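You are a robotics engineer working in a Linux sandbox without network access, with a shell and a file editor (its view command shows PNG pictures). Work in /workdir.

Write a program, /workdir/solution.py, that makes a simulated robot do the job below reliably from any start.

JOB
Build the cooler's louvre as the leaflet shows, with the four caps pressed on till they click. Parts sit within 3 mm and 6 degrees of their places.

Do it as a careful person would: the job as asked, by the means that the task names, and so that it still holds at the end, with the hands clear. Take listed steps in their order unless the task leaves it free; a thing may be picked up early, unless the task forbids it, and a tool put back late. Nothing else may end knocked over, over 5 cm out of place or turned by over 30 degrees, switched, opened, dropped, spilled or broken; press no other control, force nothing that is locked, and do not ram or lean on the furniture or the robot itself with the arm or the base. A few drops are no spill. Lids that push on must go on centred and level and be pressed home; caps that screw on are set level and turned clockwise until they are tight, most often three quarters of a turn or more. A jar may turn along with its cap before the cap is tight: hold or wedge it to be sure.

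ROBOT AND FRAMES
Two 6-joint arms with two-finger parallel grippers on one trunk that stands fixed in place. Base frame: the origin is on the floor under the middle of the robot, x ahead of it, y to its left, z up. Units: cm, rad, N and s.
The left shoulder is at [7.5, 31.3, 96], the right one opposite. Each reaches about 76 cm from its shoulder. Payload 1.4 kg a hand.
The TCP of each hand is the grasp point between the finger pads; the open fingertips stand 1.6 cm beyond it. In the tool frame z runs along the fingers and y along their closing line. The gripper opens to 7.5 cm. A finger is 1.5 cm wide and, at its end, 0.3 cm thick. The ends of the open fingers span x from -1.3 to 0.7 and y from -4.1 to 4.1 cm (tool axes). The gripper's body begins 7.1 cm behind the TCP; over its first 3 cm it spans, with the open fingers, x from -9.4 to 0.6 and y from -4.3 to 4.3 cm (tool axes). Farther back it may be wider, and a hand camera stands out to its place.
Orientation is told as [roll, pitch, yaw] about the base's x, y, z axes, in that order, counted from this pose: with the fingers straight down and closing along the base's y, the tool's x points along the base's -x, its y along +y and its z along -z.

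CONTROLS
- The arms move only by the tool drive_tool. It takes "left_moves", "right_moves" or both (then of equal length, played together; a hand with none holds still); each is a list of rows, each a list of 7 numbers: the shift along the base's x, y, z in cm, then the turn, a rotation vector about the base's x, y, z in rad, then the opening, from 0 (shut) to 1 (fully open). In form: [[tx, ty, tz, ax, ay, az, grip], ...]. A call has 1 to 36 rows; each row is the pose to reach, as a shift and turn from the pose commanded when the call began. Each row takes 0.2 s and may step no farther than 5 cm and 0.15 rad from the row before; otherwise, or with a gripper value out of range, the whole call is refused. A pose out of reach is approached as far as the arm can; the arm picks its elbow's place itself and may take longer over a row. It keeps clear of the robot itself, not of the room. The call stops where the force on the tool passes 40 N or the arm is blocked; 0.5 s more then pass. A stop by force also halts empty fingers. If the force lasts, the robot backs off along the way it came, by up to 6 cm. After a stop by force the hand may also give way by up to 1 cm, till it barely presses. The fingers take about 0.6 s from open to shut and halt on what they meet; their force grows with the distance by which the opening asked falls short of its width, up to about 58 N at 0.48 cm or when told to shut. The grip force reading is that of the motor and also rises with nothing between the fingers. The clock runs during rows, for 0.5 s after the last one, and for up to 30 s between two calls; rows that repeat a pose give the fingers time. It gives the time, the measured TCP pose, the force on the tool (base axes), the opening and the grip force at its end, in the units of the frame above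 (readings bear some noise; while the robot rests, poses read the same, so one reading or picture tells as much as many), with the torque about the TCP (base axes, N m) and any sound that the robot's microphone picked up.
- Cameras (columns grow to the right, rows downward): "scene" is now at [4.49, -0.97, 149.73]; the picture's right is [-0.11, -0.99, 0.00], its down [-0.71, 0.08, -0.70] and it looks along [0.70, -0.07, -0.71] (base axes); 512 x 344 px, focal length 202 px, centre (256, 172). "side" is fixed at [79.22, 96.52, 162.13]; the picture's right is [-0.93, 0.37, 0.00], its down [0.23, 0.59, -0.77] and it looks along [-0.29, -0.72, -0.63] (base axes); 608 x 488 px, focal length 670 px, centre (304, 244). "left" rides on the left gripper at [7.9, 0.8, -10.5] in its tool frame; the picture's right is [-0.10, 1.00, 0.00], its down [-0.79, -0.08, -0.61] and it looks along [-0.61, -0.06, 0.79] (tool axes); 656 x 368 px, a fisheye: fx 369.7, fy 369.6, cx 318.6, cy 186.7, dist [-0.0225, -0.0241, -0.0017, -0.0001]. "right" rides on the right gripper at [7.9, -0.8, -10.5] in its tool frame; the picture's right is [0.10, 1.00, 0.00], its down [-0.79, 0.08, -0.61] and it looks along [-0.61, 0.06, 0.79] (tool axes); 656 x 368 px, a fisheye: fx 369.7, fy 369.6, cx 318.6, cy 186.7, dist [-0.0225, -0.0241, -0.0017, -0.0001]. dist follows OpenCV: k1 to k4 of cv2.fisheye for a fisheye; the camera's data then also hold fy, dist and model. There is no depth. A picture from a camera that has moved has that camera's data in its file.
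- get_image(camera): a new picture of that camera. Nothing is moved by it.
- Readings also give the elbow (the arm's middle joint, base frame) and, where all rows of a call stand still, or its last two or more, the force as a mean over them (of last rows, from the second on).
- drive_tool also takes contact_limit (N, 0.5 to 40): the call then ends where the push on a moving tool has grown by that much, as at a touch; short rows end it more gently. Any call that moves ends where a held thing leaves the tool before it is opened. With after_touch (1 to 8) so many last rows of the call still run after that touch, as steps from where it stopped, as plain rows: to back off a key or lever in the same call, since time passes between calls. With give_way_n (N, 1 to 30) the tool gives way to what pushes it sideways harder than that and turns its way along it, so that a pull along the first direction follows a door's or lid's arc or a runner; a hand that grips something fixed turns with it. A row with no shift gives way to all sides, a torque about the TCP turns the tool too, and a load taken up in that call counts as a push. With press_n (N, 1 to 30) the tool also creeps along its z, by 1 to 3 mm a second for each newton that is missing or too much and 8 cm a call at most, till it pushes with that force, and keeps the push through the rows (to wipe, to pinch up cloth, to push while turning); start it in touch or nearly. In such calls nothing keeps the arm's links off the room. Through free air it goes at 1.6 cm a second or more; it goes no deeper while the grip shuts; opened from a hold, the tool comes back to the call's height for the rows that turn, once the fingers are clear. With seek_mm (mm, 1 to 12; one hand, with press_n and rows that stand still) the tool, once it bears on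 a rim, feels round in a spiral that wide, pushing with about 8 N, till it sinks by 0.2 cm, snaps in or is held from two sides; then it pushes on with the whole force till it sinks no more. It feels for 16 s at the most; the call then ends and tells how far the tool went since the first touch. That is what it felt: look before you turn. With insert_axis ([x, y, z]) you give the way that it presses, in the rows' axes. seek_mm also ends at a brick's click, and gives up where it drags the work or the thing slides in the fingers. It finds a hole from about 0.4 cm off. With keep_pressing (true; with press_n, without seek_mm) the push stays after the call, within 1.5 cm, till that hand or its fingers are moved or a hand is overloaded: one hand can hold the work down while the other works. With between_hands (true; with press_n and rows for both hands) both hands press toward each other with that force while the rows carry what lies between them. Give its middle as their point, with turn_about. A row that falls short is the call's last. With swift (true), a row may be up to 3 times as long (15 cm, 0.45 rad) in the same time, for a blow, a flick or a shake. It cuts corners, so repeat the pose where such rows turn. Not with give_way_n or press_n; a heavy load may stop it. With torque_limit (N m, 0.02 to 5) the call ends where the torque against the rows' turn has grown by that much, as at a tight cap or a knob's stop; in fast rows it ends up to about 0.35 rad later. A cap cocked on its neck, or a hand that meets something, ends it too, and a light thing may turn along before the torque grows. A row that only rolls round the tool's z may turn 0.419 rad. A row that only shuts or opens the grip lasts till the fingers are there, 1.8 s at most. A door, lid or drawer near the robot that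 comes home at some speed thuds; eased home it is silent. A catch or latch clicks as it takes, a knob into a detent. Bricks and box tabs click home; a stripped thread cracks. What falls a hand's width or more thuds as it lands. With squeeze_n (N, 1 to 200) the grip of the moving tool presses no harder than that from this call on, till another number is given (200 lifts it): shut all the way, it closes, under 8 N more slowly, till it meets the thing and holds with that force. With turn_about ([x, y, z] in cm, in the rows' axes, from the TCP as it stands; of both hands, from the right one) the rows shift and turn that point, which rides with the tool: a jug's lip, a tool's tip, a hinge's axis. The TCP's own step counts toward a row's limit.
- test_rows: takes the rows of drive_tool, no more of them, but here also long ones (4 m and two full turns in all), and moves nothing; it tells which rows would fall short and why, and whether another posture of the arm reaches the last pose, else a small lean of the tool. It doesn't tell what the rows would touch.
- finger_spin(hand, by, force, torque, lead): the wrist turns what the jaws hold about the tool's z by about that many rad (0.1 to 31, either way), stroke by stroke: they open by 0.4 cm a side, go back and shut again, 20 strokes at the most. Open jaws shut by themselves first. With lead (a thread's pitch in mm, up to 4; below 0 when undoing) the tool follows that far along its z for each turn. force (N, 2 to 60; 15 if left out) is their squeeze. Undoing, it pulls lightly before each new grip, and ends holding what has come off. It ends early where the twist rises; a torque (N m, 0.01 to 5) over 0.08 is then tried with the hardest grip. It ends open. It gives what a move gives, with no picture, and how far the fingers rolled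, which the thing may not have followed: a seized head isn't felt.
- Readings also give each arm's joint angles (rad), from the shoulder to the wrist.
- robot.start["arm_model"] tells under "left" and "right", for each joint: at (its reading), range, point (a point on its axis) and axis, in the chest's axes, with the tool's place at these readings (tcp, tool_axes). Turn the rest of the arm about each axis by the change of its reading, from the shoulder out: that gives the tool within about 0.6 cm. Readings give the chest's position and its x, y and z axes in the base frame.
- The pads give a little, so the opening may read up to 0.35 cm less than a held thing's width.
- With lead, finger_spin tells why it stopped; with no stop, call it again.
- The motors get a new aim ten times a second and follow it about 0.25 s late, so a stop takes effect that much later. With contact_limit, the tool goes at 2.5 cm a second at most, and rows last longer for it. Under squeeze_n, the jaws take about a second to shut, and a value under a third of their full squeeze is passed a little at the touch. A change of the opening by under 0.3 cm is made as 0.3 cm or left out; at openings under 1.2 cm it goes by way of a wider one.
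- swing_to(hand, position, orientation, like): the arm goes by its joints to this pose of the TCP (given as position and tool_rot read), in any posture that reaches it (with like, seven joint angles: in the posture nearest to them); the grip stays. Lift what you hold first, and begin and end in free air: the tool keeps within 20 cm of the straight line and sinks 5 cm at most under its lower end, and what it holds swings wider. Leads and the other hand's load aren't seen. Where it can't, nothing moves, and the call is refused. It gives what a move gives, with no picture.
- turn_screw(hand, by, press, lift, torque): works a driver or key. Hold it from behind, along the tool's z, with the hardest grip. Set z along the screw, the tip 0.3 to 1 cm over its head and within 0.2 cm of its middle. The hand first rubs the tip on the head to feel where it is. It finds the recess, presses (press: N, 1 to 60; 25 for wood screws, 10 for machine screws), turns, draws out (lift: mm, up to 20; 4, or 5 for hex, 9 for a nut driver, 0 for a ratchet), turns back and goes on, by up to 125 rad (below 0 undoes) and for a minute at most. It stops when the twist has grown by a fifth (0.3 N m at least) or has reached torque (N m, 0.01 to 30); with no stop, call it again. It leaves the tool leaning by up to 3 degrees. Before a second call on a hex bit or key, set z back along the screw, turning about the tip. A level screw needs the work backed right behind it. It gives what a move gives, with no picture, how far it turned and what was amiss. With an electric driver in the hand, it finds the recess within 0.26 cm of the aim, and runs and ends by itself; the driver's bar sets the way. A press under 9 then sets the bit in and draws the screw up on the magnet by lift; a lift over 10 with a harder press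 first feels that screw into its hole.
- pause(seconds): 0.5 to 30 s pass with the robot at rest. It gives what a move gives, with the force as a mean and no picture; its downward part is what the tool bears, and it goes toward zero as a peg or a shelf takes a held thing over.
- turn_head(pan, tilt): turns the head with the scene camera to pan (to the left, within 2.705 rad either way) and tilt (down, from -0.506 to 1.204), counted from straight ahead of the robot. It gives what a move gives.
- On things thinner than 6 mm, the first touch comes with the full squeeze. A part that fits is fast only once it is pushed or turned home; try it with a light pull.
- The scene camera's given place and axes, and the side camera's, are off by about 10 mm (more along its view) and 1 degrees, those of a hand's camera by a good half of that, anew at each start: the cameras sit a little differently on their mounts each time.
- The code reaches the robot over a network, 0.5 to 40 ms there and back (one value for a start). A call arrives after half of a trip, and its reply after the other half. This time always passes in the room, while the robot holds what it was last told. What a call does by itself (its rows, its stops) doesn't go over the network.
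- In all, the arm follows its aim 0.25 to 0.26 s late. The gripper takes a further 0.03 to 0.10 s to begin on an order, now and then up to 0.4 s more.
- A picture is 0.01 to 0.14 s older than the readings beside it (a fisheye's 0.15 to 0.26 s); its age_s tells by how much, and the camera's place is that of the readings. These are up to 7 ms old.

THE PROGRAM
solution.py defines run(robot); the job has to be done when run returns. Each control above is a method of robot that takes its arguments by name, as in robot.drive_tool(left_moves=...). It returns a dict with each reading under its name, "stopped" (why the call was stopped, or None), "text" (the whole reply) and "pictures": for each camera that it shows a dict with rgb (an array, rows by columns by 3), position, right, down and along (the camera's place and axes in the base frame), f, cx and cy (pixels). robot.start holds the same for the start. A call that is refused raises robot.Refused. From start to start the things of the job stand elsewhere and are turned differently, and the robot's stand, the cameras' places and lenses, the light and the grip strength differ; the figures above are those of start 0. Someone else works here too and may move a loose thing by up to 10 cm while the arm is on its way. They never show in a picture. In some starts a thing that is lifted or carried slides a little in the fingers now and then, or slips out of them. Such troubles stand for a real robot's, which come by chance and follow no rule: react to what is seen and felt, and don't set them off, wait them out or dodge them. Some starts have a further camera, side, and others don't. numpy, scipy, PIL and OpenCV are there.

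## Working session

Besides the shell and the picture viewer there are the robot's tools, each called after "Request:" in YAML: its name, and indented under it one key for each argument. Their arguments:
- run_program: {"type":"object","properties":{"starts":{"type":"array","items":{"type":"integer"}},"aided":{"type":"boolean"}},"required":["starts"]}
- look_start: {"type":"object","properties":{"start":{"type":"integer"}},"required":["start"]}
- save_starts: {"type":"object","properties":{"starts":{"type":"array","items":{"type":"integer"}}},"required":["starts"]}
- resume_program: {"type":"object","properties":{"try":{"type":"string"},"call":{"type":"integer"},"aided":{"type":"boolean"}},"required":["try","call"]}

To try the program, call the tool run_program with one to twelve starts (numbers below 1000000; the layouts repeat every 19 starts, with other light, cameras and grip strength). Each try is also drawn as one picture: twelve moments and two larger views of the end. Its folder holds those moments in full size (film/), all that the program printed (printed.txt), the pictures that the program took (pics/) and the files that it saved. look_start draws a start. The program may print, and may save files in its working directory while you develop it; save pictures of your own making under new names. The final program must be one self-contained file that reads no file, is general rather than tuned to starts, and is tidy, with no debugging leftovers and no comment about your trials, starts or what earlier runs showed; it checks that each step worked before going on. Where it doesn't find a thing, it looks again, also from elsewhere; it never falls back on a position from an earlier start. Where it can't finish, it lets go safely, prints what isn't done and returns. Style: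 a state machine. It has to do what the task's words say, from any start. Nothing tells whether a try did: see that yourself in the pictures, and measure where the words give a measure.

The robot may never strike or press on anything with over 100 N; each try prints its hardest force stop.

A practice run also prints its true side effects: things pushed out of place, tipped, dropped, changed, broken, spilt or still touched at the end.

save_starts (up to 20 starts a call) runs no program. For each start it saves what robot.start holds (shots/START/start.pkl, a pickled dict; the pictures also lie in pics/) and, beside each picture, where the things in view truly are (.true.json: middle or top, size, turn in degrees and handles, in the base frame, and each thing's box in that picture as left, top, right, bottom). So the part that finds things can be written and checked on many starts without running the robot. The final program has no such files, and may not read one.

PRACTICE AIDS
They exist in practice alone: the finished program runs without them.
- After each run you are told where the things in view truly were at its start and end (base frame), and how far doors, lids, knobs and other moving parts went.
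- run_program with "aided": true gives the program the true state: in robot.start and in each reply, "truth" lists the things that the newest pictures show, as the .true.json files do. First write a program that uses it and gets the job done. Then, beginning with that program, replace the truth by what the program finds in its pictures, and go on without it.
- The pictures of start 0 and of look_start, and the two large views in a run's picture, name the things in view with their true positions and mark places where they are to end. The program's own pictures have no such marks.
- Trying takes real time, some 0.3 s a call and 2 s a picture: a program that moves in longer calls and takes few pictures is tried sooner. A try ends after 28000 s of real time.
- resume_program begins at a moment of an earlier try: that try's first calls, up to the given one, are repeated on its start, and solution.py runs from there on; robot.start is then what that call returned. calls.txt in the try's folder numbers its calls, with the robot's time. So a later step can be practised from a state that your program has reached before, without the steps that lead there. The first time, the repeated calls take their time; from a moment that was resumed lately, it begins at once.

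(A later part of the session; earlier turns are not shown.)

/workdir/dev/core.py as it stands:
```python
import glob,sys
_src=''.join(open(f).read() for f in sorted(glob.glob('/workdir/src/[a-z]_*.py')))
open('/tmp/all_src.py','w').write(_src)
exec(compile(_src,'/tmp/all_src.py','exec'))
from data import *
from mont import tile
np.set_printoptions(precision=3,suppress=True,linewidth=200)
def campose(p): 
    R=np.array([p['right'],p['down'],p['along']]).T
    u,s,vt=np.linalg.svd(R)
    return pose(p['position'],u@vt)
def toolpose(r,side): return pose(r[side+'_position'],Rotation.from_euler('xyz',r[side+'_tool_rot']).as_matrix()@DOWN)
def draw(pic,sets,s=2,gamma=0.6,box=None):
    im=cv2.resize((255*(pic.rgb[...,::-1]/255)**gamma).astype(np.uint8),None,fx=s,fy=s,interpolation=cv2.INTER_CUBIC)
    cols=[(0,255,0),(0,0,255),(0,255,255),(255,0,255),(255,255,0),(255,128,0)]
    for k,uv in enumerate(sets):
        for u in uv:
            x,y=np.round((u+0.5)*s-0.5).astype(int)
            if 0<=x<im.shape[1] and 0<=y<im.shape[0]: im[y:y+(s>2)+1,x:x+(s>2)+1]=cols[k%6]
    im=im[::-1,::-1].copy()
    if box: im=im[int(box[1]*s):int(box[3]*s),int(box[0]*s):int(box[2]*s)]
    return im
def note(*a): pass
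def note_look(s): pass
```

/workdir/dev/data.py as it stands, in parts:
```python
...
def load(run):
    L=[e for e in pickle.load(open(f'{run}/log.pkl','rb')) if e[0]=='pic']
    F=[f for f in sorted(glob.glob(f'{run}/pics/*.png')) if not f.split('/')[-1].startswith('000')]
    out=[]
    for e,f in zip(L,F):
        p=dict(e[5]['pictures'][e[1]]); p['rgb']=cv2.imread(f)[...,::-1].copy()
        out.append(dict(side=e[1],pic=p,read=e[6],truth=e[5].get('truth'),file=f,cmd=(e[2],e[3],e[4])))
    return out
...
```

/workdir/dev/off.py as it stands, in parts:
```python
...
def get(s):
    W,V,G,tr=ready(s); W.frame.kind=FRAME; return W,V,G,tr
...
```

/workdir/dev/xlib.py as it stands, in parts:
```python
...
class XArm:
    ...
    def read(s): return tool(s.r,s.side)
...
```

```bash
cd /workdir && cat src/k_skills.py src/e_kin.py
```

```text
# ---------------------------------------------------------------- skills

LOOKOUTS = [(-20, 42, 102, 25), (-5, 27, 99, 0), (15, 44, 102, 27), (28, 34, 103, 12)]
MORE_LOOKOUTS = [(45, 30, 99, 0), (28, 51, 94, 24), (-5, 50, 95, 20), (-40, 34, 103, 12)]
SQUEEZE, LIFT = 30, 4.0


def travel(world, hand, T, opening=None):
    """Takes a hand to T round what is in its way; the other arm makes room if need be."""
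    via, other = [], world.other(hand)
    if hand.joints_for(T)[1] < -1.5:
        raise Trouble(f"the {hand.side} hand can't reach its place")
    if world.bench:
        width = hand.width if hand.load else max(hand.width, opening or 0)
        via, short = route(world, hand, T, width)
        near = arms_apart(hand, hand.joints_for(T)[0][None], width, other, other.joints)[0] < 6
        if (near or short > 0.5) and not other.load and not other.parked:
            park(world, other)
            via, short = route(world, hand, T, width)
        if short > 0.3: note("route short", hand.side, short)  #D
    if gap(hand.T, T) > 12:
        hand.residual = np.eye(4)
    hand.parked = False
    return hand.settle(T, via, opening)


def park(world, hand):
    if not hand.parked:
        hand.parked = True
        hand.settle(lookout(hand, *PARKING), route(world, hand, lookout(hand, *PARKING), hand.width)[0])
        hand.residual = np.eye(4)
        if gap(hand.read, hand.aim) > 1.0:          # in free air, the arm is where it was told to be
            hand.aim, hand.lag = hand.read, np.zeros(6)


def look(world, hands, loose, wide=1.0):
    seen = Observation(world, [hand.view() for hand in hands], loose, wide=wide)
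    note_look(seen)  #D
    return seen


def watch(world, hand, points, work=None):
    """Takes a hand to where it sees the points well; False if there is no such place."""
    place = watching_pose(world, hand, points, work)
    if place is not None and np.abs(change(hand.T, place)).max() > 1e-6:
        travel(world, hand, place, FULL)
    return place is not None


def locate(world, hands, thing):
    """Looks where exactly a thing lies; what it stands in has gone along with it. False if it is not seen."""
    before = thing.T
    for sigma in (AT_REST, ASKEW):
        seen = look(world, hands, {thing: sigma})
        if seen.shows(thing):
            break
    else:
        return False
    seen.adopt()
    if thing.kind is VANE:              # seen edge on, its lean can't be told
        thing.T = thing.T @ pose(PIN * EZ, about(1, np.arcsin(thing.T[2, 0]))) @ pose(-PIN * EZ)
    for other in world.things:
        if other is not thing and isinstance(thing.place, Thing) and thing.place in (other, other.place):
            other.T = shifted(other.T, (thing.T - before)[:3, 3] * [1, 1, 0])
    return True


def eyes_on(world, hand, thing):
    """Takes both hands to where they see a thing well; gives those that do."""
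    points = apply(thing.T, thing.kind.sight_points)
    return [h for h in (hand, world.other(hand)) if watch(world, h, points)] or [hand]


def take(world, move):
    """Grips a thing where it is seen to be, and lifts it."""
    hand, thing, grip, handling = move.hand, move.thing, move.grip, HANDLING[move.thing.kind]

    def grasp(rise):
        return thing.T @ grip.T @ pose(rise * grip.way)

    def off(rise):
        shift, angles = np.split(change(hand.T, grasp(rise)), 2)
        return np.r_[np.maximum(np.abs(shift @ thing.T[:3, :3]) - handling.slack * thing.kind.axis, 0), np.abs(angles)]

    thing.T = thing.T @ move.taken
    blind = thing.misses or thing.kind is CAP and hidden(world, hand, grasp(handling.above), thing)
    if blind and not locate(world, eyes_on(world, hand, thing), thing):
        raise Lost(thing, "is not where it was")
    travel(world, hand, grasp(handling.above + 2.5), grip.opening)
    for attempt in range(7):
        seen = not (blind and thing.kind is CAP and hidden(world, hand, hand.T, thing)) and locate(world, [hand], thing)
        if not (seen or attempt):
            if not blind:
                raise Trouble(f"the {thing.kind.name} does not show under the hand")
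            look(world, [hand], {}, 0.4).adopt()
        miss = off(handling.above) / (1 + attempt / 4)
        note("take", hand.side, thing.kind.name, change(hand.T, grasp(handling.above)))  #D
        if miss[:2].max() < 0.12 and miss[2] < 0.35 and miss[3:].max() < 0.02:
            hand.slide(grasp(-grip.dip))
            note("down", change(hand.T, grasp(0)), hand.force)  #D
            if np.linalg.norm(off(0)[:3]) < 0.45 + 0.05 * attempt:
                break
            hand.slide(grasp(handling.above + 1), 0.8)
        hand.home(grasp(handling.above), np.zeros((1, 3)), 0.08, 1.0)
    else:
        raise Trouble(f"the fingers can't get at the {thing.kind.name}")
    hand.grip(0.0, squeeze_n=SQUEEZE)
    note("shut", hand.width, hand.reply[hand.side + "_grip_force"], change(hand.T, grasp(0)))  #D
    if not grip.width - min(0.45, 0.7 * grip.width) < hand.width < grip.opening - 0.35:
        hand.grip(grip.opening)
        hand.slide(grasp(handling.above + 2), 0.8)
        raise Trouble(f"the fingers missed the {thing.kind.name}")
    move.origin = Place(thing.kind, thing.T)
    thing.held_by(hand)
    thing.place, hand.clicked = None, False
    centre(thing, grip)
    hand.slide(shifted(hand.T, LIFT * EZ), 0.8)


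def centre(thing, grip):
    """Reckons with the fingers' having brought the thing between them into line."""
    middle = thing.kind.hull.mean(0)
    if thing.kind is CAP and thing.hand.width < grip.width + 0.05:
        askew = np.cross(thing.grip[:3, 2], unit(thing.grip[:3, 2] * [1, 0, 1]))
        thing.grip = thing.grip @ pose(middle) @ pose(rot=turn(askew @ thing.grip[:3, :3])) @ pose(-middle)
    thing.grip = shifted(thing.grip, -EY * apply(thing.grip, middle)[1])


def check_hold(move):
    if move.hand.width < move.grip.width - min(0.6, 0.7 * move.grip.width):
        raise Lost(move.thing, "slipped out of the fingers")


def behold(world, hands, move):
    """Finds how a held thing sits in the fingers, and where."""
    thing = move.thing
    check_hold(move)
    for scale in (1, 4):
        seen = look(world, hands, {thing: (CAP_IN_HAND if thing.kind is CAP and scale == 1 else IN_HAND) * scale}, scale ** 0.3)
        if seen.shows(thing):
            seen.adopt()
            return
    note("NOT SHOWN")  #D
    seen.adopt([])


def misses(thing, T):
    marks = HANDLING[thing.kind].marks
    return apply(thing.T, marks) - apply(T, marks)


def bring(world, move):
    """Carries a held thing over its place, with the other hand watching; gives its goal and the hands that see it."""
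    hand, thing, place, handling = move.hand, move.thing, move.place, HANDLING[move.thing.kind]
    grip = copy.copy(move.grip)
    grip.T = inv(thing.grip)
    costs, turned = stances(world, hand, thing.kind, place.T, [grip], [], place)
    if not np.isfinite(costs[0]):
        turned = stances(world, hand, thing.kind, place.T, [move.grip], [], place)[1]
    goal, hands, watcher = place.T @ turned[0], [hand], world.other(hand)
    work = np.array([shifted(goal, rise * EZ) @ grip.T for rise in (handling.entry, 0, 4.2, 7)])
    travel(world, hand, work[2])
    if watch(world, watcher, apply(goal, thing.kind.sight_points) + handling.entry * EZ, work):
        hands.append(watcher)
    behold(world, hands, move)
    return goal, hands


def sweep(world, move, stroke):
    """Pushes a cap along its lane with the end of the held strip, and looks after each stage whether it came along."""
    hand, strip, cap, along = move.hand, move.thing, stroke.cap, stroke.lane[:3, 0]

    def strip_at(ahead, rise=0.0):
        return pose(cap.T[:3, 3] + ahead * along + rise * EZ, stroke.lane[:3, :3]) @ stroke.plough

    def go(ahead, rise=0.0):
        return hand.follow(strip_at(ahead, rise) @ inv(strip.grip))

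    def sees_cap(doubt):
        check_hold(move)
        seen = look(world, hands, {strip: IN_HAND, cap: AT_REST * [doubt, doubt, 1, 1, 1, 1]}, 1.5)
        seen.adopt([thing for thing in (strip, cap) if seen.shows(thing)])
        cap.T = world.resting(CAP, cap.T[:3, 3], 0.0)
        note("sweep cap", apply(inv(stroke.lane), cap.T[:3, 3]), seen.shows(cap), "tip", apply(inv(stroke.lane) @ strip.T @ inv(stroke.plough), np.zeros(3)), seen.shows(strip), hand.force)  #D
        return seen.shows(cap)

    lag, hands, watcher = hand.lag, [hand], world.other(hand)
    strips = np.array([strip_at(ahead, rise) for rise in (0, LIFT) for ahead in (-RUN_IN, stroke.length)])
    travel(world, hand, strips[2] @ inv(strip.grip))
    points = np.vstack([apply(stroke.lane, grid(np.linspace(0, stroke.length, 4), SIDES, [0.3, 1.5])),
                        *(apply(T, STRIP.shape.core[::3]) for T in strips[:2])])
    if watch(world, watcher, points[points[:, 2] < world.table + 7], strips @ inv(strip.grip)):
        hands.append(watcher)
    for rise in (1.5, 0.0):
        sees_cap(1)
        go(-RUN_IN, rise)
    sees_cap(1)
    for stage in range(int(stroke.length / 2.5) + 2):
        ahead = min(stroke.length - (cap.T - stroke.lane)[:3, 3] @ along, 2.5)
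        if ahead < 0.4 or not go(ahead):
            break
        cap.T = expected = shifted(cap.T, ahead * along)
        if sees_cap(2.5) and gap(cap.T, expected) > 1.0:
            break
    hand.follow(shifted(hand.T, 0.3 * EZ - 0.6 * along))
    hand.lag = lag
    hand.slide(shifted(hand.T, LIFT * EZ), 0.8)
    if not (sees_cap(1) or watcher not in hands or hidden(world, watcher, watcher.T, cap) or sees_cap(4)):
        raise Lost(cap, "is not where it was swept to")


def line_up(world, hands, move, T):
    """Brings a held thing to T, from above, by looking and correcting."""
    thing, handling = move.thing, HANDLING[move.thing.kind]
    tolerance = handling.tolerance if move.place.seat else 0.2
    for attempt in range(4):
        move.hand.home(T @ inv(thing.grip), apply(thing.grip, handling.marks), tolerance, handling.drop)
        behold(world, hands, move)
        miss = np.abs(misses(thing, T)).max(0)
        note("line", thing.kind.name, step_of(inv(T) @ thing.T), thing.hand.force)  #D
        if miss[:2].max() < tolerance * (1.5 + attempt / 3) and miss[2] < 0.25:
            return


def lower(thing, T):
    """Lowers a held thing to T in short steps; False as soon as it is held up."""
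    height = thing.T[2, 3] - T[2, 3]
    while height > 0:
        height = max(0.0, height - 0.95)
        thing.hand.slide(shifted(T, height * EZ) @ inv(thing.grip), 0.25)
        note("lower", height, step_of(inv(T) @ thing.T), thing.hand.force)  #D
        if misses(thing, T)[:, 2].max() > height + 0.4:
            return False
    return True


def set_in(world, hands, move, goal):
    """Lowers a held thing into its place, trying again wherever it is held up."""
    thing, handling = move.thing, HANDLING[move.thing.kind]
    release = shifted(goal, (move.grip.release if move.place.seat else -0.15) * EZ)
    for attempt in range(10):
        aside = 0.03 * max(attempt - 2, 0) * np.array([np.cos(2.4 * attempt), np.sin(2.4 * attempt), 0])
        line_up(world, hands, move, shifted(goal, handling.entry * EZ + aside))
        lowered = lower(thing, shifted(release, aside))
        behold(world, hands, move)
        miss = np.abs(misses(thing, release)).max(0)
        note("IN" if lowered else "HELD UP", step_of(inv(goal) @ thing.T), thing.hand.force)  #D
        if miss.max() < (0.42 if move.place.seat else 1.2):
            return
    raise Trouble(f"the {thing.kind.name} does not go in")


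def press_home(hand):
    """Presses down harder and harder till there is a click, then eases off the same way."""
    force = 0
    while force < 40 and not hand.clicked:
        force += 5
        hand.press(5)
        note("press", force, hand.T[:3, 3], hand.force, hand.reply.get("heard"))  #D
    hand.press(min(4 - force, 0))
    note("eased", hand.T[:3, 3], hand.force, hand.reply.get("heard"))  #D


def let_go(move):
    hand, thing = move.hand, move.thing
    thing.held_by(None)
    hand.grip(max(hand.width, move.grip.width) + 1.2)
    hand.slide(hand.T @ pose((HANDLING[thing.kind].above + 2.5) * move.grip.way), 0.8)


def put_down(world, move):
    """Lowers a held thing straight down till something bears it, and lets go."""
    thing = move.thing
    lower(thing, shifted(thing.T, (world.table - apply(thing.T, thing.kind.hull)[:, 2].min()) * EZ))
    let_go(move)


def check_place(world, hands, thing, goal, tolerance):
    """Looks whether a thing that was let go sits at its goal; in doubt, again from other places."""
    def sits():
        rests = HANDLING[thing.kind].marks + (PIN * EZ if thing.kind is VANE else 0)
        note("LEFT", thing.kind.name, step_of(inv(goal) @ thing.T))  #D
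        return (np.abs(apply(thing.T, rests) - apply(goal, rests)) < tolerance).all()

    thing.T = goal
    seen = look(world, hands, {thing: LET_GO})
    if seen.shows(thing):
        seen.adopt()
        if sits():
            return True
    if not locate(world, eyes_on(world, hands[0], thing), thing):
        raise Lost(thing, "is not where it was put")
    return sits()


# ---------------------------------------------------------------- kinematics of an arm

BASES = {"left": np.array([6.0, 30.0, 96.0]), "right": np.array([6.0, -30.0, 96.0])}
SHOULDER, UPPER, FORE, LINK = 2.0, 26.4, np.hypot(24.5, 6.0), 7.4
WRIST_TO_TCP = np.array([4.4, 0.0, 16.63])
# Joints: heading, shoulder, elbow (0 is straight), wrist pitch, wrist yaw, roll.
LOWEST = np.array([-2.5, -1.536, 0.0, -1.296, -1.536, -2.059])
HIGHEST = np.array([2.5, 2.059, 2.8, 1.776, 1.536, 2.059])


def about(axis, angles):
    """Rotations about a coordinate axis, one for each angle."""
    i, j = (axis + 1) % 3, (axis + 2) % 3
    rot = np.zeros(np.shape(angles) + (3, 3))
    rot[..., axis, axis] = 1
    rot[..., i, i] = rot[..., j, j] = np.cos(angles)
    rot[..., j, i] = np.sin(angles)
    rot[..., i, j] = -rot[..., j, i]
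    return rot


def poses(positions, rots):
    T = np.zeros(np.shape(rots)[:-2] + (4, 4))
    T[..., :3, :3], T[..., :3, 3], T[..., 3, 3] = rots, positions, 1
    return T


def skeleton(side, joints):
    """The places of shoulder, elbow and the two wrist joints."""
    slopes = np.cumsum(joints[..., 1:4], -1)
    lengths = np.array([UPPER, FORE, LINK])
    out, up = (np.insert(np.cumsum(lengths * f(slopes), -1), 0, 0, -1) for f in (np.sin, np.cos))
    heading = joints[..., :1]
    return BASES[side] + np.stack([(out + SHOULDER) * np.cos(heading), (out + SHOULDER) * np.sin(heading), up], -1)


def forward(side, joints):
    q = np.moveaxis(joints, -1, 0)
    rots = about(2, q[0]) @ about(1, q[1] + q[2] + q[3] - np.pi) @ about(0, q[4]) @ about(2, q[5]) @ DOWN
    return poses(skeleton(side, joints)[..., 3, :] + rots @ WRIST_TO_TCP, rots)


def inverse(side, T, bend=0.0):
    """The joints for tool poses, with at least that bend of the elbow, and the arm's reach to spare in cm."""
    wrist = T[..., :3, 3] - T[..., :3, :3] @ WRIST_TO_TCP - BASES[side]
    heading = np.arctan2(wrist[..., 1], wrist[..., 0])
    M = about(2, -heading) @ T[..., :3, :3] @ DOWN
    pitch = np.arctan2(M[..., 0, 2], M[..., 2, 2])
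    out = np.hypot(wrist[..., 0], wrist[..., 1]) - SHOULDER + LINK * np.sin(pitch)
    up = wrist[..., 2] + LINK * np.cos(pitch)
    distance = np.hypot(out, up)
    elbow = np.arccos(np.clip((distance ** 2 - UPPER ** 2 - FORE ** 2) / (2 * UPPER * FORE), -1, np.cos(bend)))
    shoulder = np.arctan2(out, up) - np.arctan2(FORE * np.sin(elbow), UPPER + FORE * np.cos(elbow))
    joints = np.stack([heading, shoulder, elbow, pitch + np.pi - shoulder - elbow,
                       -np.arcsin(np.clip(M[..., 1, 2], -1, 1)), np.arctan2(M[..., 1, 0], M[..., 1, 1])], -1)
    return joints, UPPER + FORE - distance


def jacobian(side, joints):
    """Shift (cm) and turn of the tool in the base's axes per radian of each joint, a row a joint."""
    T = forward(side, joints)
    return np.array([change(T, moved) / 1e-5 for moved in forward(side, joints + 1e-5 * np.eye(6))])
```

```bash
cd /workdir && ls runs | tail -20 && cat dev/brief.py && cat dev/rec.py && cat build.py && cat dev/slips.py
```

```text
029_start166
029_start167
029_start168
029_start169
029_start170
029_start175
029_start182
029_start183
030_start183
031_start171
031_start172
031_start177
031_start178
031_start179
031_start181
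031_start184
031_start189
sol_015.py
sol_016.py
sol_018.py
"""one line per run: per move  kind hand tries"""
import sys,re,glob
for d in sorted(sum((glob.glob(f'/workdir/runs/{a}*') for a in sys.argv[1:]),[])):
    try: N=open(d+'/notes.txt').read().split('\n')
    except Exception: print(d[-12:],'no notes'); continue
    out=''; last=''
    for l in N:
        m=re.match(r'\[(\d+)\] +(.*)',l)
        if not m: continue
        n,t=m.groups()
        if t.startswith('MOVE'):
            w=t.split(); lean=w[w.index('lean')+1]
            out+=' '+w[1][0]+('R' if ' right ' in t else 'L')+('' if lean=='0' else lean)+('' if t.endswith('True') else '>')
        elif t.startswith('HELD UP'): out+='^'
        elif t.startswith('IN '): out+='.'
        elif t.startswith('press'): last=t.split()[1]
        elif t.startswith('NO CLICK'): out+='?'
        elif t.startswith('STATE release') and last: out+=last; last=''
        elif t.startswith('TROUBLE'): out+=f'!{n}'
        elif t.startswith('NOT SHOWN'): out+=f'~{n}'
        elif t.startswith('STOP'): out+='S' if not out.endswith('SSS') else ''
        elif t.startswith('route short'): out+='r'
    print(d.split('/')[-1],'L%d'%(int(d.split('start')[1])%19),out,'|',n)
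# ======== development harness
import pickle as _pk, time as _time, traceback as _tb, os as _os
np.set_printoptions(precision=2, suppress=True, linewidth=200)
_LOG = []; _NOTES = []; _SNAPS = {}
def note(*a):
    _NOTES.append(f'[{len(_LOG)-1}] '+' '.join(f'{x:.2f}' if isinstance(x,(float,np.floating)) else str(x) for x in a))
def _lq(seen,v):
    q=[seen.seen(t,[v]) for t in seen.landmarks[1:]]; n=sum(c for a,c in q)
    return f'{sum(a*c for a,c in q)/max(n,1):.2f}/{n}'
def note_look(seen):
    F=seen.world.frame; W=seen.world
    _SNAPS[len(_LOG)-1]=dict(hands=[dict(mount=h.mount,residual=h.residual,joints=h.joints,width=h.width,lag=h.lag) for h in W.hands],model=W.hands[0].model.x.copy(),
        things=[(t.kind.name,t._T,t.hand and t.hand.side,t.grip,t in W.things,t.seated) for t in seen.shown+[t for t in W.things if t not in seen.shown]],
        loose=[(seen.shown.index(t),seen.sigma.reshape(-1,6)[len(seen.views)+k]) for k,t in enumerate(seen.loose)],views=[v.hand.side for v in seen.views],x=seen.x)
    note('  look',*[f"{v.hand.side[0]}:F{seen.seen(F,[v])[0]:.2f}/{seen.seen(F,[v])[1]} L{_lq(seen,v)}"+''.join(f" t{seen.seen(t,[v])[0]:.2f}/{seen.seen(t,[v])[1]}" for t in seen.loose) for v in seen.views],*[f'c{seen.colour(t):.2f}' for t in seen.loose],'x',seen.x.reshape(-1,6)[:,:3].ravel())
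    ims=[]
    for v in seen.views:
        im=cv2.resize((255*(v.picture.rgb[...,::-1]/255)**.7).astype(np.uint8),None,fx=2,fy=2,interpolation=cv2.INTER_CUBIC)
        for x in seen.fit.sights:
            if x.used and x.picture is v.picture:
                for u in x.pixels(x.outline(seen.fit.sights,900)[0]):
                    a,b=np.round(u*2+.5).astype(int); im[b:b+1,a:a+2]=(0,255,0) if x.key[1] is F else (0,0,255)
        ims.append(im[::-1,::-1])
    cv2.imwrite(f'look{len(_LOG)-1:04d}.jpg',np.vstack(ims),[cv2.IMWRITE_JPEG_QUALITY,85])
def _strip(r): return {k: (v if k != 'pictures' else {c: {a: b for a, b in p.items() if a != 'rgb'} for c, p in v.items()}) for k, v in r.items()}
class _Rec:
    def __init__(s, robot):
        s._r, s.start, s.Refused = robot, robot.start, robot.Refused
        _LOG.append(('start', {}, _strip(robot.start)))
    def __getattr__(s, name):
        def f(**kw):
            try: r = getattr(s._r, name)(**kw)
            except s.Refused as e:
                _LOG.append((name, kw, {'refused': str(e)})); raise
            _LOG.append((name, kw, _strip(r)))
            for k in r:
                if 'sound' in k and r[k]: note('SOUND',r[k])
            return r
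        return f
_run = run
def run(robot):
    t0=_time.process_time()
    try: _run(_Rec(robot))
    except Exception: print(_tb.format_exc()[-700:]); note(_tb.format_exc())
    finally:
        note('cpu',_time.process_time()-t0)
        _pk.dump((_KEPT,_JOBS),open('jobs.pkl','wb')); _pk.dump(_LOG, open('log.pkl', 'wb')); _pk.dump(_SNAPS, open('snaps.pkl', 'wb')); open('notes.txt','w').write('\n'.join(_NOTES)+'\n')
# the job's state at each choice
import io as _io
_KEPT=[]; _JOBS={}
class _P(_pk.Pickler):
    def persistent_id(s,o):
        if isinstance(o,Kind): return ('kind',o.name)
        if isinstance(o,_Rec): return ('robot',)
        if isinstance(o,View): return ('view',o.hand.side)
        if isinstance(o,dict) and 'text' in o: return ('reply',)
        if isinstance(o,Bench):
            if not any(o.__dict__ is k for k in _KEPT): _KEPT.append(o.__dict__)
            return ('bench',len(_KEPT)-1)
        if isinstance(o,Grip): return next((('grip',k.name,h.grips.index(o)) for k,h in HANDLING.items() if o in h.grips),None)
        if isinstance(o,type) and o.__name__ in globals() and o.__module__==Job.__module__: return ('class',o.__name__)
def _keeping(name):
    old=getattr(Job,name)
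    def f(self):
        b=_io.BytesIO(); _P(b).dump(self); _JOBS[len(_LOG)-1,name]=b.getvalue()
        try: return old(self)
        finally:
            if name=='report': _pk.dump((_KEPT,_JOBS),open('jobs.pkl','wb'))
    f.__name__=name; setattr(Job,name,f)
for _n in ('choose','sweep','carry','report'): _keeping(_n)
import sys,glob
src=''.join(open(f).read() for f in sorted(glob.glob('/workdir/src/[a-z]_*.py')))
if len(sys.argv)==1: src=''.join(l for l in src.splitlines(True) if not l.rstrip().endswith('#D'))
for f in sys.argv[1:]: src+='\n'+(open(f).read() if f.endswith('.py') else f)
open('/workdir/solution.py','w').write(src.rstrip()+'\n')
compile(src,'solution.py','exec'); print(len(src.split('\n')),'lines')
import random as _rnd
def _run(robot):
    J=Job(robot); J.survey(); W=J.world; R=_rnd.Random(_os.urandom(8)); n=0
    for k in range(14):
        kind=R.choice([VANE]*5+[LINK_BAR,STRIP,CAP]); things=W.all(kind)
        if not things: continue
        t=R.choice(things); m=cheapest(Planner(W,[]).direct(t,s) for s in J.seats if s.kind is kind)
        if not m or m.cost>6: continue
        J.move=m; place=t.place; note('MOVE',kind.name,m.hand.side,m.cost,'lean',m.grip.lean,t.T[:2,3]); print(kind.name[0],end='')
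        try:
            take(W,m); travel(W,m.hand,shifted(m.hand.T,3*EZ+12*unit((m.place.T-t.T)[:3,3]*[1,1,0])))
            m.place=m.origin; J.carry(); J.set_in(); J.release(); t.place=place
        except Lost as e:
            print(' ',e,len(_LOG)-1,m.origin and m.origin.T[:2,3]); W.forget(t); n+=1
            t.T=m.origin.T if m.origin else t.T; W.things.append(t); m.hand.slide(shifted(m.hand.T,4*EZ),.8)
            for h in eyes_on(W,m.hand,t): h.view()
            W.things.remove(t)
            if n>1: return
        except Trouble as e:
            print(' ',e); return
```

```bash
cd /workdir/dev && python3 brief.py 031 2>&1 | cut -c1-220 | head -90
```

```text
031_start171 L0  kR-35>. vL. vR. vL. vL. vL. vL. vL. vL. vL. lR. kR35^^^^. kR. cL.20 cR.20 cR.20 cR.25 | 619
031_start172 L1  kR>. vL. vL. vL. vL. vL. vL. vL. vL. lL. kR-35. kR. cL.15 cR.15 cR.15 cR.15 | 635
031_start177 L6  kR>. vL. vR. vL. vL. vL. vL. vL. vL. vL. lR. kR35. kR. cL.15 cR.20 cR.25 cR.20 | 578
031_start178 L7  kR>S!41 cR>. vL. vR. vL. vL. vL. vL. vL. vL. vL. lR. kR35. | 407
031_start179 L8  vL. vL. vL. vL. vL. vL. vL. vL. lR. kR-35^. kR. cL.5 cR.20 cR.20 cR.20 | 531
031_start181 L10  kR-35>. cR>. vR. vR. vR. vL. vL. vL. vL. vL. lR. kR-35. kR-35. cL.5 cR.15 cR.20 cR^.15 | 561
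031_start184 L13  kR>. cL>. vL. vL. vL. vL. vL. vL. vL. vL. lR. kR-35. kR. cL.15 cL.20 cR.15 cR.20S | 534
031_start189 L18  kR>. cR>. vR. vR. vR. vL. vR. vL. vL. vL. vL. lR. kR-35. kR. cRr.5 cR!477 cR!485 cR.15 cR.20 cR.20 | 602
```

```bash
cd /workdir/runs/031_start178 && ls | head -30 && head -60 notes.txt | cut -c1-200
```

```text
calls.txt
film
film.png
jobs.pkl
log.pkl
look0034.jpg
look0037.jpg
look0063.jpg
look0067.jpg
look0072.jpg
look0079.jpg
look0082.jpg
look0086.jpg
look0090.jpg
look0092.jpg
look0094.jpg
look0102.jpg
look0107.jpg
look0113.jpg
look0117.jpg
look0120.jpg
look0122.jpg
look0129.jpg
look0135.jpg
look0140.jpg
look0144.jpg
look0146.jpg
look0150.jpg
look0158.jpg
look0162.jpg
[0] STATE survey
[18]   stand [54.33 29.73] 0.80
[18]   stand [54.36 29.92] 0.82
[18]   stand [54.33 29.73] 0.80
[18]   stand [54.36 29.92] 0.82
[18]   stand [54.32 29.73] 0.80
[18]   stand [54.36 29.91] 0.82
[18]   stand [54.33 29.74] 0.80
[18]   stand [54.26 29.79] 0.82
[18]   stand [54.33 29.73] 0.80
[18]   stand [54.36 29.91] 0.83
[18] found [8, 2, 1, 3] [ 74.23 -44.4 ]q0.97/247 c0.96 [ 65.09 -36.04]q0.96/244 c0.99 [ 56.88 -52.11]q0.85/240 c0.83
[32] found [8, 2, 1, 4] [ 74.23 -44.4 ]q0.97/247 c0.96 [ 65.09 -36.04]q0.96/244 c0.99 [ 56.88 -52.11]q0.85/240 c0.83 [ 64.76 -14.68]q0.80/127 c0.98
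[32] STATE choose
[32] MOVE keeper strip right 5.86 lean 0 tilt -0.00 [ 45.9  -36.38] [ 45.9  -36.38] False
[32] STATE take
[34]   look r:F0.00/0 L0.00/0 t0.98/489 c1.00 x [-0.02  0.08 -0.09 -0.04 -0.14 -0.01]
[34] take right keeper strip [-0.25  0.13 -2.72 -0.01  0.01 -0.  ]
[36] home 2 [0.02 0.04 0.02]
[37]   look r:F0.00/0 L0.00/0 t0.98/499 c1.00 x [-0.09 -0.01 -0.07 -0.16  0.03 -0.  ]
[37] take right keeper strip [-0.05  0.23 -0.09 -0.01  0.01  0.  ]
[38] down [ 0.05  0.04  0.05 -0.   -0.   -0.  ] [-2.3  0.   1.1]
[39] shut 1.30 31.80 [ 0.07 -0.    0.36  0.   -0.   -0.  ]
[40] STATE sweep
[40] STROKE inf [ 74.23 -44.4 ] 5.25 145.74 7.50 60.00
[41] STOP right stopped in row 17 (right hand): the held thing left the tool; the commanded pose is now the measured one None
[41] TROUBLE the keeper strip slipped out of the fingers
[41] STATE back_off
[43] STATE choose
[43] STATE search
[61]   try keeper strip [ 72.8 -49.6  74.3] 1.00 [ 73.85 -49.92  74.09] 0.93 1284 1.23
[61]   try keeper strip [ 72.8 -49.6  73.1] 1.00 [ 74.95 -50.44  73.11] 0.97 1215 1.27
[61]   try keeper strip [ 72.3 -49.6  75. ] 0.00 [ 72.75 -50.42  74.74] 0.66 1324 0.95
[61]   try keeper strip [ 79.2 -17.6  74.3] 1.00 [ 80.19 -16.63  74.48] 0.34 1285 0.40
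[61]   try keeper strip [ 79.2 -17.6  73.1] 1.00 [ 81.04 -15.66  73.43] 0.33 1264 0.42
[61]   try keeper strip [ 78.7  -17.57  75.  ] 0.00 [ 78.8  -16.62  75.68] 0.31 1370 0.39
[61]   try keeper strip [77.6 -2.  74.3] 1.00 [77.53 -1.88 74.21] 0.31 1312 0.33
[61]   try keeper strip [77.6 -2.  73.1] 1.00 [78.53 -3.06 73.21] 0.30 1305 0.33
[61]   try keeper strip [77.12 -2.13 75.  ] 0.00 [77.18 -3.56 74.67] 0.32 1356 0.36
[61] found [8, 2, 1, 4] [ 74.23 -44.4 ]q0.97/247 c0.96 [ 65.09 -36.04]q0.96/244 c0.99 [ 56.88 -52.11]q0.85/240 c0.83 [ 64.76 -14.68]q0.80/127 c0.98
[61] STATE choose
[61] MOVE cap right 1.55 lean 0 tilt 40.00 [ 65.09 -36.04] [39.5  4. ] False
[61] STATE take
[63]   look r:F0.00/0 L0.00/0 t0.92/101 c0.97 x [-0.12  0.04 -0.1  -0.06 -0.07 -0.01]
[63] take right cap [-0.21  0.05 -2.76 -0.01  0.01 -0.  ]
[66] home 3 [0.01 0.02 0.01]
[67]   look r:F0.00/0 L0.00/0 t0.74/99 c1.00 x [ 0.07 -0.01 -0.04  0.14  0.02  0.  ]
[67] take right cap [ 0.22  0.01  0.03 -0.01  0.01 -0.  ]
[71] home 4 [0.05 0.   0.09]
[72]   look r:F0.00/0 L0.00/0 t0.79/101 c0.99 x [ 0.02  0.01 -0.    0.03 -0.01  0.  ]
[72] take right cap [ 0.   -0.02 -0.08 -0.    0.01 -0.  ]
[73] down [ 0.13  0.01  0.26  0.   -0.   -0.  ] [-1.5 -0.6 -0.6]
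[74] shut 1.49 26.70 [ 0.01  0.04  0.41  0.01 -0.   -0.  ]
[75] STATE carry
[79]   look r:F0.61/584 L0.00/0 t0.59/56 l:F0.75/627 L0.00/0 t0.84/34 c1.00 x [ 0.47 -0.08 -0.19  0.33  0.3  -0.14  0.14  0.03 -0.07]
[79] STATE set_in
[80] home 1 [0.05 0.19 0.08]
[82]   look r:F0.67/472 L0.00/0 t0.62/56 l:F0.77/603 L0.00/0 t0.84/34 c1.00 x [ 0.02 -0.07  0.02  0.07  0.06 -0.05  0.04  0.   -0.02]
[82] line cap [ 0.19  0.05 -0.13  0.01  0.    0.  ] [ 0.4 -0.6  0. ]
[83] lower 0.57 [ 0.03  0.03  0.41 -0.    0.   -0.  ] [-0.4 -0.1 -0.1]
```

View /workdir/runs/031_start178/film.png

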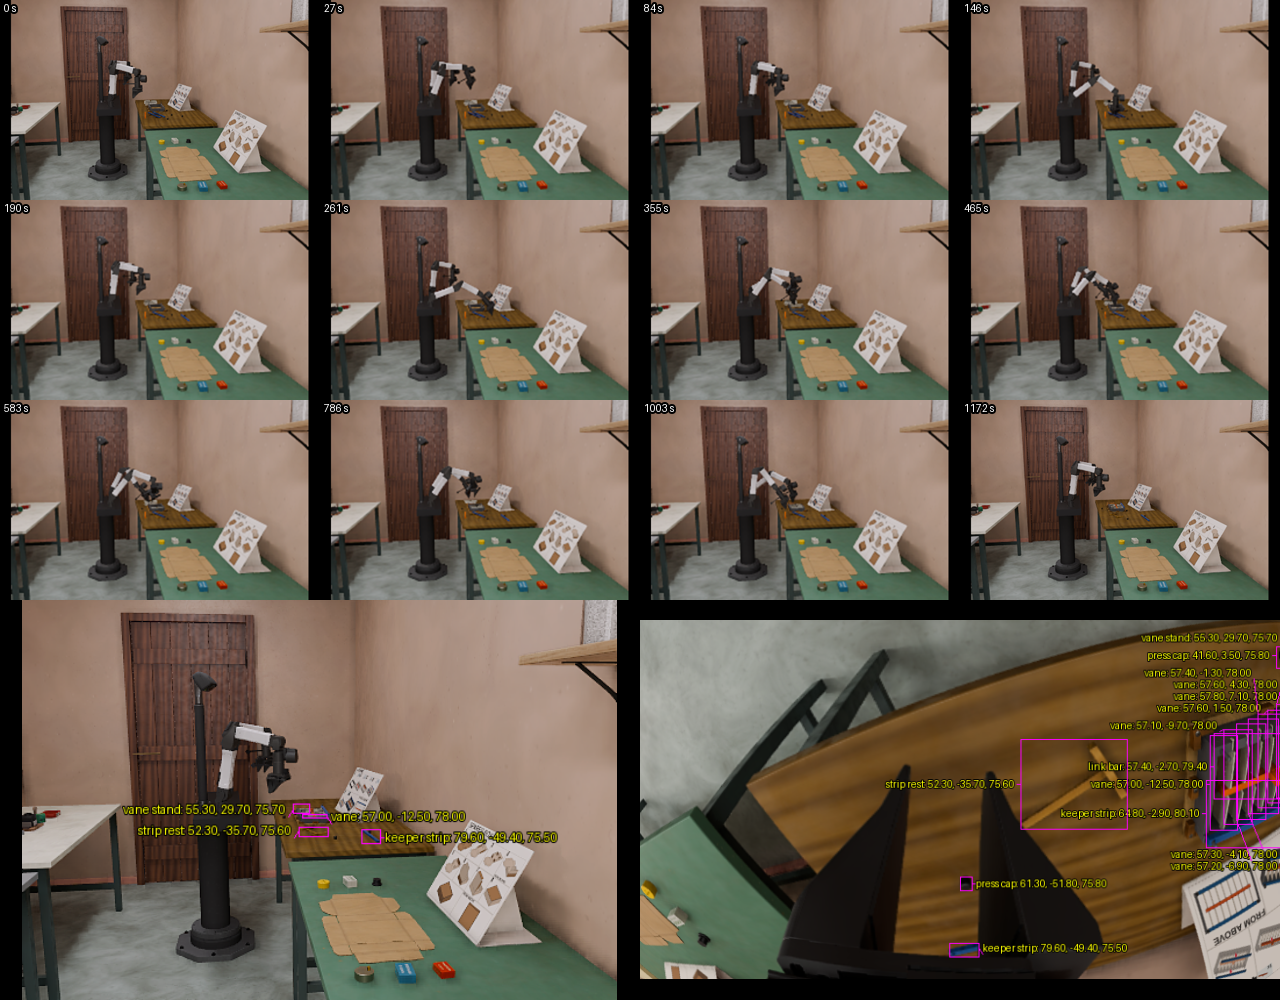

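```bash
cd /workdir && cat > dev/t54.py <<'E'
import glob,re
n=0
for d in sorted(glob.glob('/workdir/runs/0*_start*')):
    try: N=open(d+'/notes.txt').read().split('\n')
    except Exception: continue
    k=0; mv=''; out=[]
    for l in N:
        if '] MOVE' in l: mv=l
        if '] shut' in l: k+=1
        if 'slipped out' in l or 'left the tool' in l and 'STOP' in l: out.append((k,mv[:60],l[:70]))
    n+=k>0
    if out: print(d[-12:],'carries',k,out)
print(n)
E
python3 dev/t54.py; ls runs | wc -l; du -sh runs; df -h /workdir | tail -1
```

```text
/019_start83 carries 3 [(3, '[55] MOVE cap right 15.36 lean -25 tilt 50.23 [ 73.9  -44.84', '[73] STOP right stopped in row 3 (right hand): the held thing left the'), (3, '[55] MOVE cap right 15.36 lean -25 tilt 50.23 [ 73.9  -44.84', '[73] TROUBLE the cap slipped out of the fingers')]
/021_start89 carries 3 [(1, '[18] MOVE keeper strip right 7.98 lean 0 tilt -30.00 [ 52.18', '[26] STOP right stopped in row 4 (right hand): the held thing left the'), (1, '[18] MOVE keeper strip right 7.98 lean 0 tilt -30.00 [ 52.18', '[28] TROUBLE the keeper strip slipped out of the fingers')]
/022_start96 carries 18 [(1, '[135] MOVE cap left 2.94 lean 0 tilt 51.00 [66.53 -1.65] [39', '[150] STOP left stopped in row 1 (left hand): the held thing left the ')]
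025_start140 carries 13 [(12, '[431] MOVE keeper strip right 4.72 lean 35 tilt -0.00 [ 45.8', '[438] STOP right stopped in row 5 (right hand): the held thing left th'), (12, '[431] MOVE keeper strip right 4.72 lean 35 tilt -0.00 [ 45.8', '[438] TROUBLE the keeper strip slipped out of the fingers')]
/025_start89 carries 11 [(4, '[157] MOVE vane left 0.96 lean 0 tilt 35.00 [55.71 34.57] [5', '[166] STOP left stopped in row 5 (left hand): the held thing left the '), (4, '[157] MOVE vane left 0.96 lean 0 tilt 35.00 [55.71 34.57] [5', '[166] TROUBLE the vane slipped out of the fingers')]
/026_start89 carries 11 [(1, '[18] MOVE link bar right 0.84 lean 0 [ 43.5  -38.17]', '[27] STOP right stopped in row 7 (right hand): the held thing left the')]
028_start163 carries 14 [(12, '[424] MOVE keeper strip right 5.50 lean 35 tilt -8.18 [ 52.5', '[433] STOP right stopped in row 5 (right hand): the held thing left th'), (12, '[424] MOVE keeper strip right 5.50 lean 35 tilt -8.18 [ 52.5', '[433] TROUBLE the keeper strip slipped out of the fingers')]
029_start183 carries 17 [(11, '[293] MOVE keeper strip right 4.76 lean -35 tilt 8.18 [ 50.8', '[301] STOP right stopped in row 7 (right hand): the held thing left th'), (11, '[293] MOVE keeper strip right 4.76 lean -35 tilt 8.18 [ 50.8', '[301] TROUBLE the keeper strip slipped out of the fingers')]
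031_start178 carries 13 [(1, '[32] MOVE keeper strip right 5.86 lean 0 tilt -0.00 [ 45.9  ', '[41] STOP right stopped in row 17 (right hand): the held thing left th'), (1, '[32] MOVE keeper strip right 5.86 lean 0 tilt -0.00 [ 45.9  ', '[41] TROUBLE the keeper strip slipped out of the fingers')]
97
161
7.6G	runs
/dev/vda        252G  9.6G   72G  12% /
```

```bash
cd /workdir && python3 - <<'E'
import json,glob,pickle
f=sorted(glob.glob('shots/0/*/*.true.json')+glob.glob('shots/0/*.true.json'))
print(f)
j=json.load(open(f[-1])); print(type(j)); 
seen=set()
for t in (j if isinstance(j,list) else j['things']):
    if t['name'] not in seen: print(t); seen.add(t['name'])
for r,n in (('031_start178',41),('029_start183',301),('028_start163',433),('025_start89',166),('026_start89',27),('025_start140',438)):
    L=pickle.load(open(f'runs/{r}/log.pkl','rb'))
    s='left' if 'left_moves' in L[n][1] else 'right'
    print(r,[(round(L[k][2]['time_s'],1),L[k][2][s+'_width'],L[k][2][s+'_position']) for k in range(n-2,n+2) if 'time_s' in L[k][2]], len(L[n][1][s+'_moves']), L[n][2].get('heard'))
E
cat dev/off.py; cat dev/t46.py; cat dev/dry2.py
```

```text
['shots/0/pics/000_left.true.json', 'shots/0/pics/000_right.true.json', 'shots/0/pics/000_scene.true.json', 'shots/0/pics/000_side.true.json']
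<class 'dict'>
{'name': 'vane', 'centre': [46.5, 36.9, 76.0], 'size': [0.5, 16.2, 3.4], 'yaw': -62.0, 'tilt': 0, 'foot_top_z': [74.3, 77.7], 'box': [318, 356, 381, 423]}
{'name': 'link bar', 'centre': [40.4, -37.5, 75.8], 'size': [21.6, 1.2, 4.2], 'yaw': 104.0, 'tilt': 0, 'foot_top_z': [73.7, 77.9], 'box': [218, 137, 270, 183]}
{'name': 'keeper strip', 'centre': [53.1, -31.7, 75.4], 'size': [26.0, 1.4, 1.0], 'yaw': -98.0, 'tilt': 0, 'foot_top_z': [74.9, 75.9], 'box': [189, 150, 209, 214]}
{'name': 'press cap', 'centre': [71.9, -31.8, 74.5], 'size': [1.6, 1.6, 1.6], 'yaw': -5.0, 'tilt': 0, 'foot_top_z': [73.7, 75.3], 'box': [113, 197, 121, 206]}
{'name': 'strip rest', 'centre': [55.8, -32.1, 74.3], 'size': [15.0, 9.0, 1.2], 'yaw': -98.0, 'tilt': 0, 'foot_top_z': [73.7, 74.9], 'box': [165, 164, 211, 209]}
031_start178 [(147.4, 1.3, [49.36, -36.09, 77.32]), (149.1, 1.3, [49.07, -36.04, 80.28]), (160.3, 0.0, [75.51, -48.44, 97.62]), (162.0, 0.0, [75.45, -48.52, 100.43])] 26 None
029_start183 [(662.0, 2.73, [46.29, -37.09, 76.83]), (663.5, 1.63, [46.82, -37.19, 76.7]), (665.9, 0.0, [46.65, -37.26, 80.33]), (667.6, 0.0, [46.43, -37.25, 83.84])] 7 None
028_start163 [(909.8, 1.61, [56.35, -34.1, 75.57]), (911.7, 1.61, [55.92, -34.06, 78.56]), (913.2, 0.0, [60.54, -27.3, 84.19]), (915.0, 0.0, [60.38, -27.2, 87.31])] 20 None
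025_start89 [(343.5, 0.24, [53.89, 33.53, 77.01]), (345.3, 0.24, [53.4, 33.5, 80.19]), (347.1, 0.0, [54.66, 27.23, 88.94]), (348.9, 0.0, [54.59, 27.19, 92.13])] 21 None
026_start89 [(62.5, 1.94, [42.62, -39.09, 82.35]), (65.5, 1.94, [45.71, -27.07, 85.02]), (67.2, 0.9, [43.53, -39.43, 84.53]), (68.9, 0.0, [43.38, -39.34, 88.06])] 12 None
025_start140 [(867.9, 3.11, [49.05, -36.46, 77.26]), (869.6, 1.61, [49.5, -36.5, 77.34]), (871.3, 0.0, [49.3, -36.45, 80.0]), (873.0, 0.0, [49.11, -36.33, 83.49])] 7 None
"""offline stand-ins"""
from core import *
class FakeRobot:
    def __init__(s,start): s.start=start
def survey_world(s):
    st=pickle.load(open(f'/workdir/shots/{s}/start.pkl','rb')); W=World(FakeRobot(st)); H=dict(zip(('left','right'),W.hands)); views=[]
    for d in load(survey(s)):
        h=H[d['side']]; h.take(d['read']); views.append(View(h,d['pic']))
    for h in W.hands: h.take(st)
    return W,views
def show(obs,s=1.5,**k):
    ims=[]
    for v in obs.views:
        ims.append(draw(v.picture,[x.pixels(x.outline(obs.fit.sights,1500)[0]) for x in obs.fit.sights if x.used and x.picture is v.picture],s=s,**k))
    return ims
def run_world(run,upto=None):
    L=calls(run); W=World(FakeRobot(L[0][2])); H=dict(zip(('left','right'),W.hands)); views=[]
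    for name,kw,r in L[1:upto]:
        if name=='drive_tool':
            for side,h in H.items():
                if side+'_moves' in kw: h.take(r)
        if name=='get_image': views.append(View(H[kw['camera']],r['pictures'][kw['camera']]))
    for h in W.hands: h.take(L[0][2])
    return W,views
def ready(s):
    import os
    f=f'/tmp/r{s}.pkl'
    if os.path.exists(f): return pickle.load(open(f,'rb'))
    if s>18: W,V=run_world(f'../runs/009_start{s}'); V=V[:4]+V[8:12]
    else: W,V=survey_world(s)
    for h in W.hands: h.calibrate([h.first_view]+[v for v in V if v.hand is h][:2])
    for h in W.hands:
        vs=[v for v in V if v.hand is h]
        for v in vs: v.tool=h.pose_at(v.joints)
        find_frame(W,vs)
    anchor(W,V); anchor(W,V)
    tr=truth(s%19); t=tr['louvre frame'][0]; G=level([*t['centre'][:2],t['foot_top_z'][0]],t['yaw']*DEG)
    if G[:3,0]@W.frame.T[:3,0]<0: G=G@HALF_TURN
    G=G@inv(W.frame.T)
    for v in V: v.picture._responses={}; v.picture._likeness={}
    for h in W.hands: h.first_view=None; h.robot=None; h.reply=None
    W.frame.kind=None; pickle.dump((W,V,G,tr),open(f,'wb'))
    return W,V,G,tr
def get(s):
    W,V,G,tr=ready(s); W.frame.kind=FRAME; return W,V,G,tr
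_CALLS={}
def snapshot(run,n):
    """the world, views and loose things at a look of a run"""
    run=f'/workdir/runs/{run}'
    if run not in _CALLS: _CALLS[run]=calls(run),pickle.load(open(run+'/snaps.pkl','rb'))
    L,S=_CALLS[run]; s=S[n]; W=World(FakeRobot(L[0][2])); H=dict(zip(('left','right'),W.hands)); W.hands[0].model.x=s['model'].copy()
    for h,d in zip(W.hands,s['hands']): h.__dict__.update(d)
    K={k.name:k for k in (FRAME,VANE,LINK_BAR,STRIP,CAP,STAND,REST)}; T=[]
    for name,P,side,grip,known,seated in s['things']:
        t=Thing(K[name],P,Place(K[name],P,True) if seated else None); t.hand=H.get(side); t.grip=grip; T.append(t)
        if t.hand: t.hand.load=t
        if known: W.things.append(t)
    W.frame=W.all(FRAME)[0]
    V=[View(H[side],L[n-len(s['views'])+1+k][2]['pictures'][side]) for k,side in enumerate(s['views'])]
    return W,V,{T[i]:sg for i,sg in s['loose']}
def looks(run): return sorted(pickle.load(open(f'/workdir/runs/{run}/snaps.pkl','rb')))
"""replays a search:  run:call"""
from dry import *
import core
core.note=lambda *a: print(*[f'{x:.2f}' if isinstance(x,(float,np.floating)) else x for x in a]) if a[0]!='found' else print(a[:2])
for a in sys.argv[1:]:
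    run,n,m=a.split(':'); n=int(n); J=job_at(run,n); W=J.world; H=dict(zip(('left','right'),W.hands)); L=calls('/workdir/runs/'+run); V=[]
    for name,kw,r in L[n+1:int(m)+1]:
        if name=='drive_tool':
            for side,h in H.items():
                if side+'_moves' in kw: h.take(r)
        if name=='get_image': V.append(View(H[kw['camera']],r['pictures'][kw['camera']]))
    print(a,len(V),[(t.kind.name,t.T[:3,3]) for t in W.lost],W.all(STAND)[0].T[:3,3]); before=list(W.things); t0=time.time()
    anchor(W,V); take_stock(W,V)
    print('NEW',[(t.kind.name,t.T[:3,3].round(1),t.T[2,2].round(1)) for t in W.things if t not in before],time.time()-t0)
    J.searches=len(W.lost); print(J.choose().__name__)
from dry import *
for a in sys.argv[1:]:
    W=surveyed(a) if 'start' in a else layout(a); t0=time.time(); J=job(W); J.strokes=0; out=[]
    for t in W.things: t.misses=0
    import core
    def sw(world,move,s): s.cap.T=shifted(s.cap.T,s.length*s.lane[:3,0]); out.append(f'~{s.cost:.1f}/{s.length}')
    core.sweep=sw
    for k in range(30):
        if J.choose()!=J.take: break
        m=J.move; out.append(f"{m.thing.kind.name[0]}{m.hand.side[0].upper()}{m.cost:.1f}"+(f"/{m.grip.lean}" if m.grip.lean else '')+('' if m.place.seat else f"({m.thing.T[0,3]:.0f},{m.thing.T[1,3]:.0f})>"))
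        if m.sweeps:
            m.thing.hand=m.hand; m.thing.grip=inv(m.grip.T)
            while J.sweep()==J.sweep: pass
            m.thing.hand=None
        m.thing.T=m.place.T; m.thing.place=m.place
    print(a,len(W.all(CAP)),*out,'LEFT',len(J.empty_seats()),round(time.time()-t0),flush=True)
```

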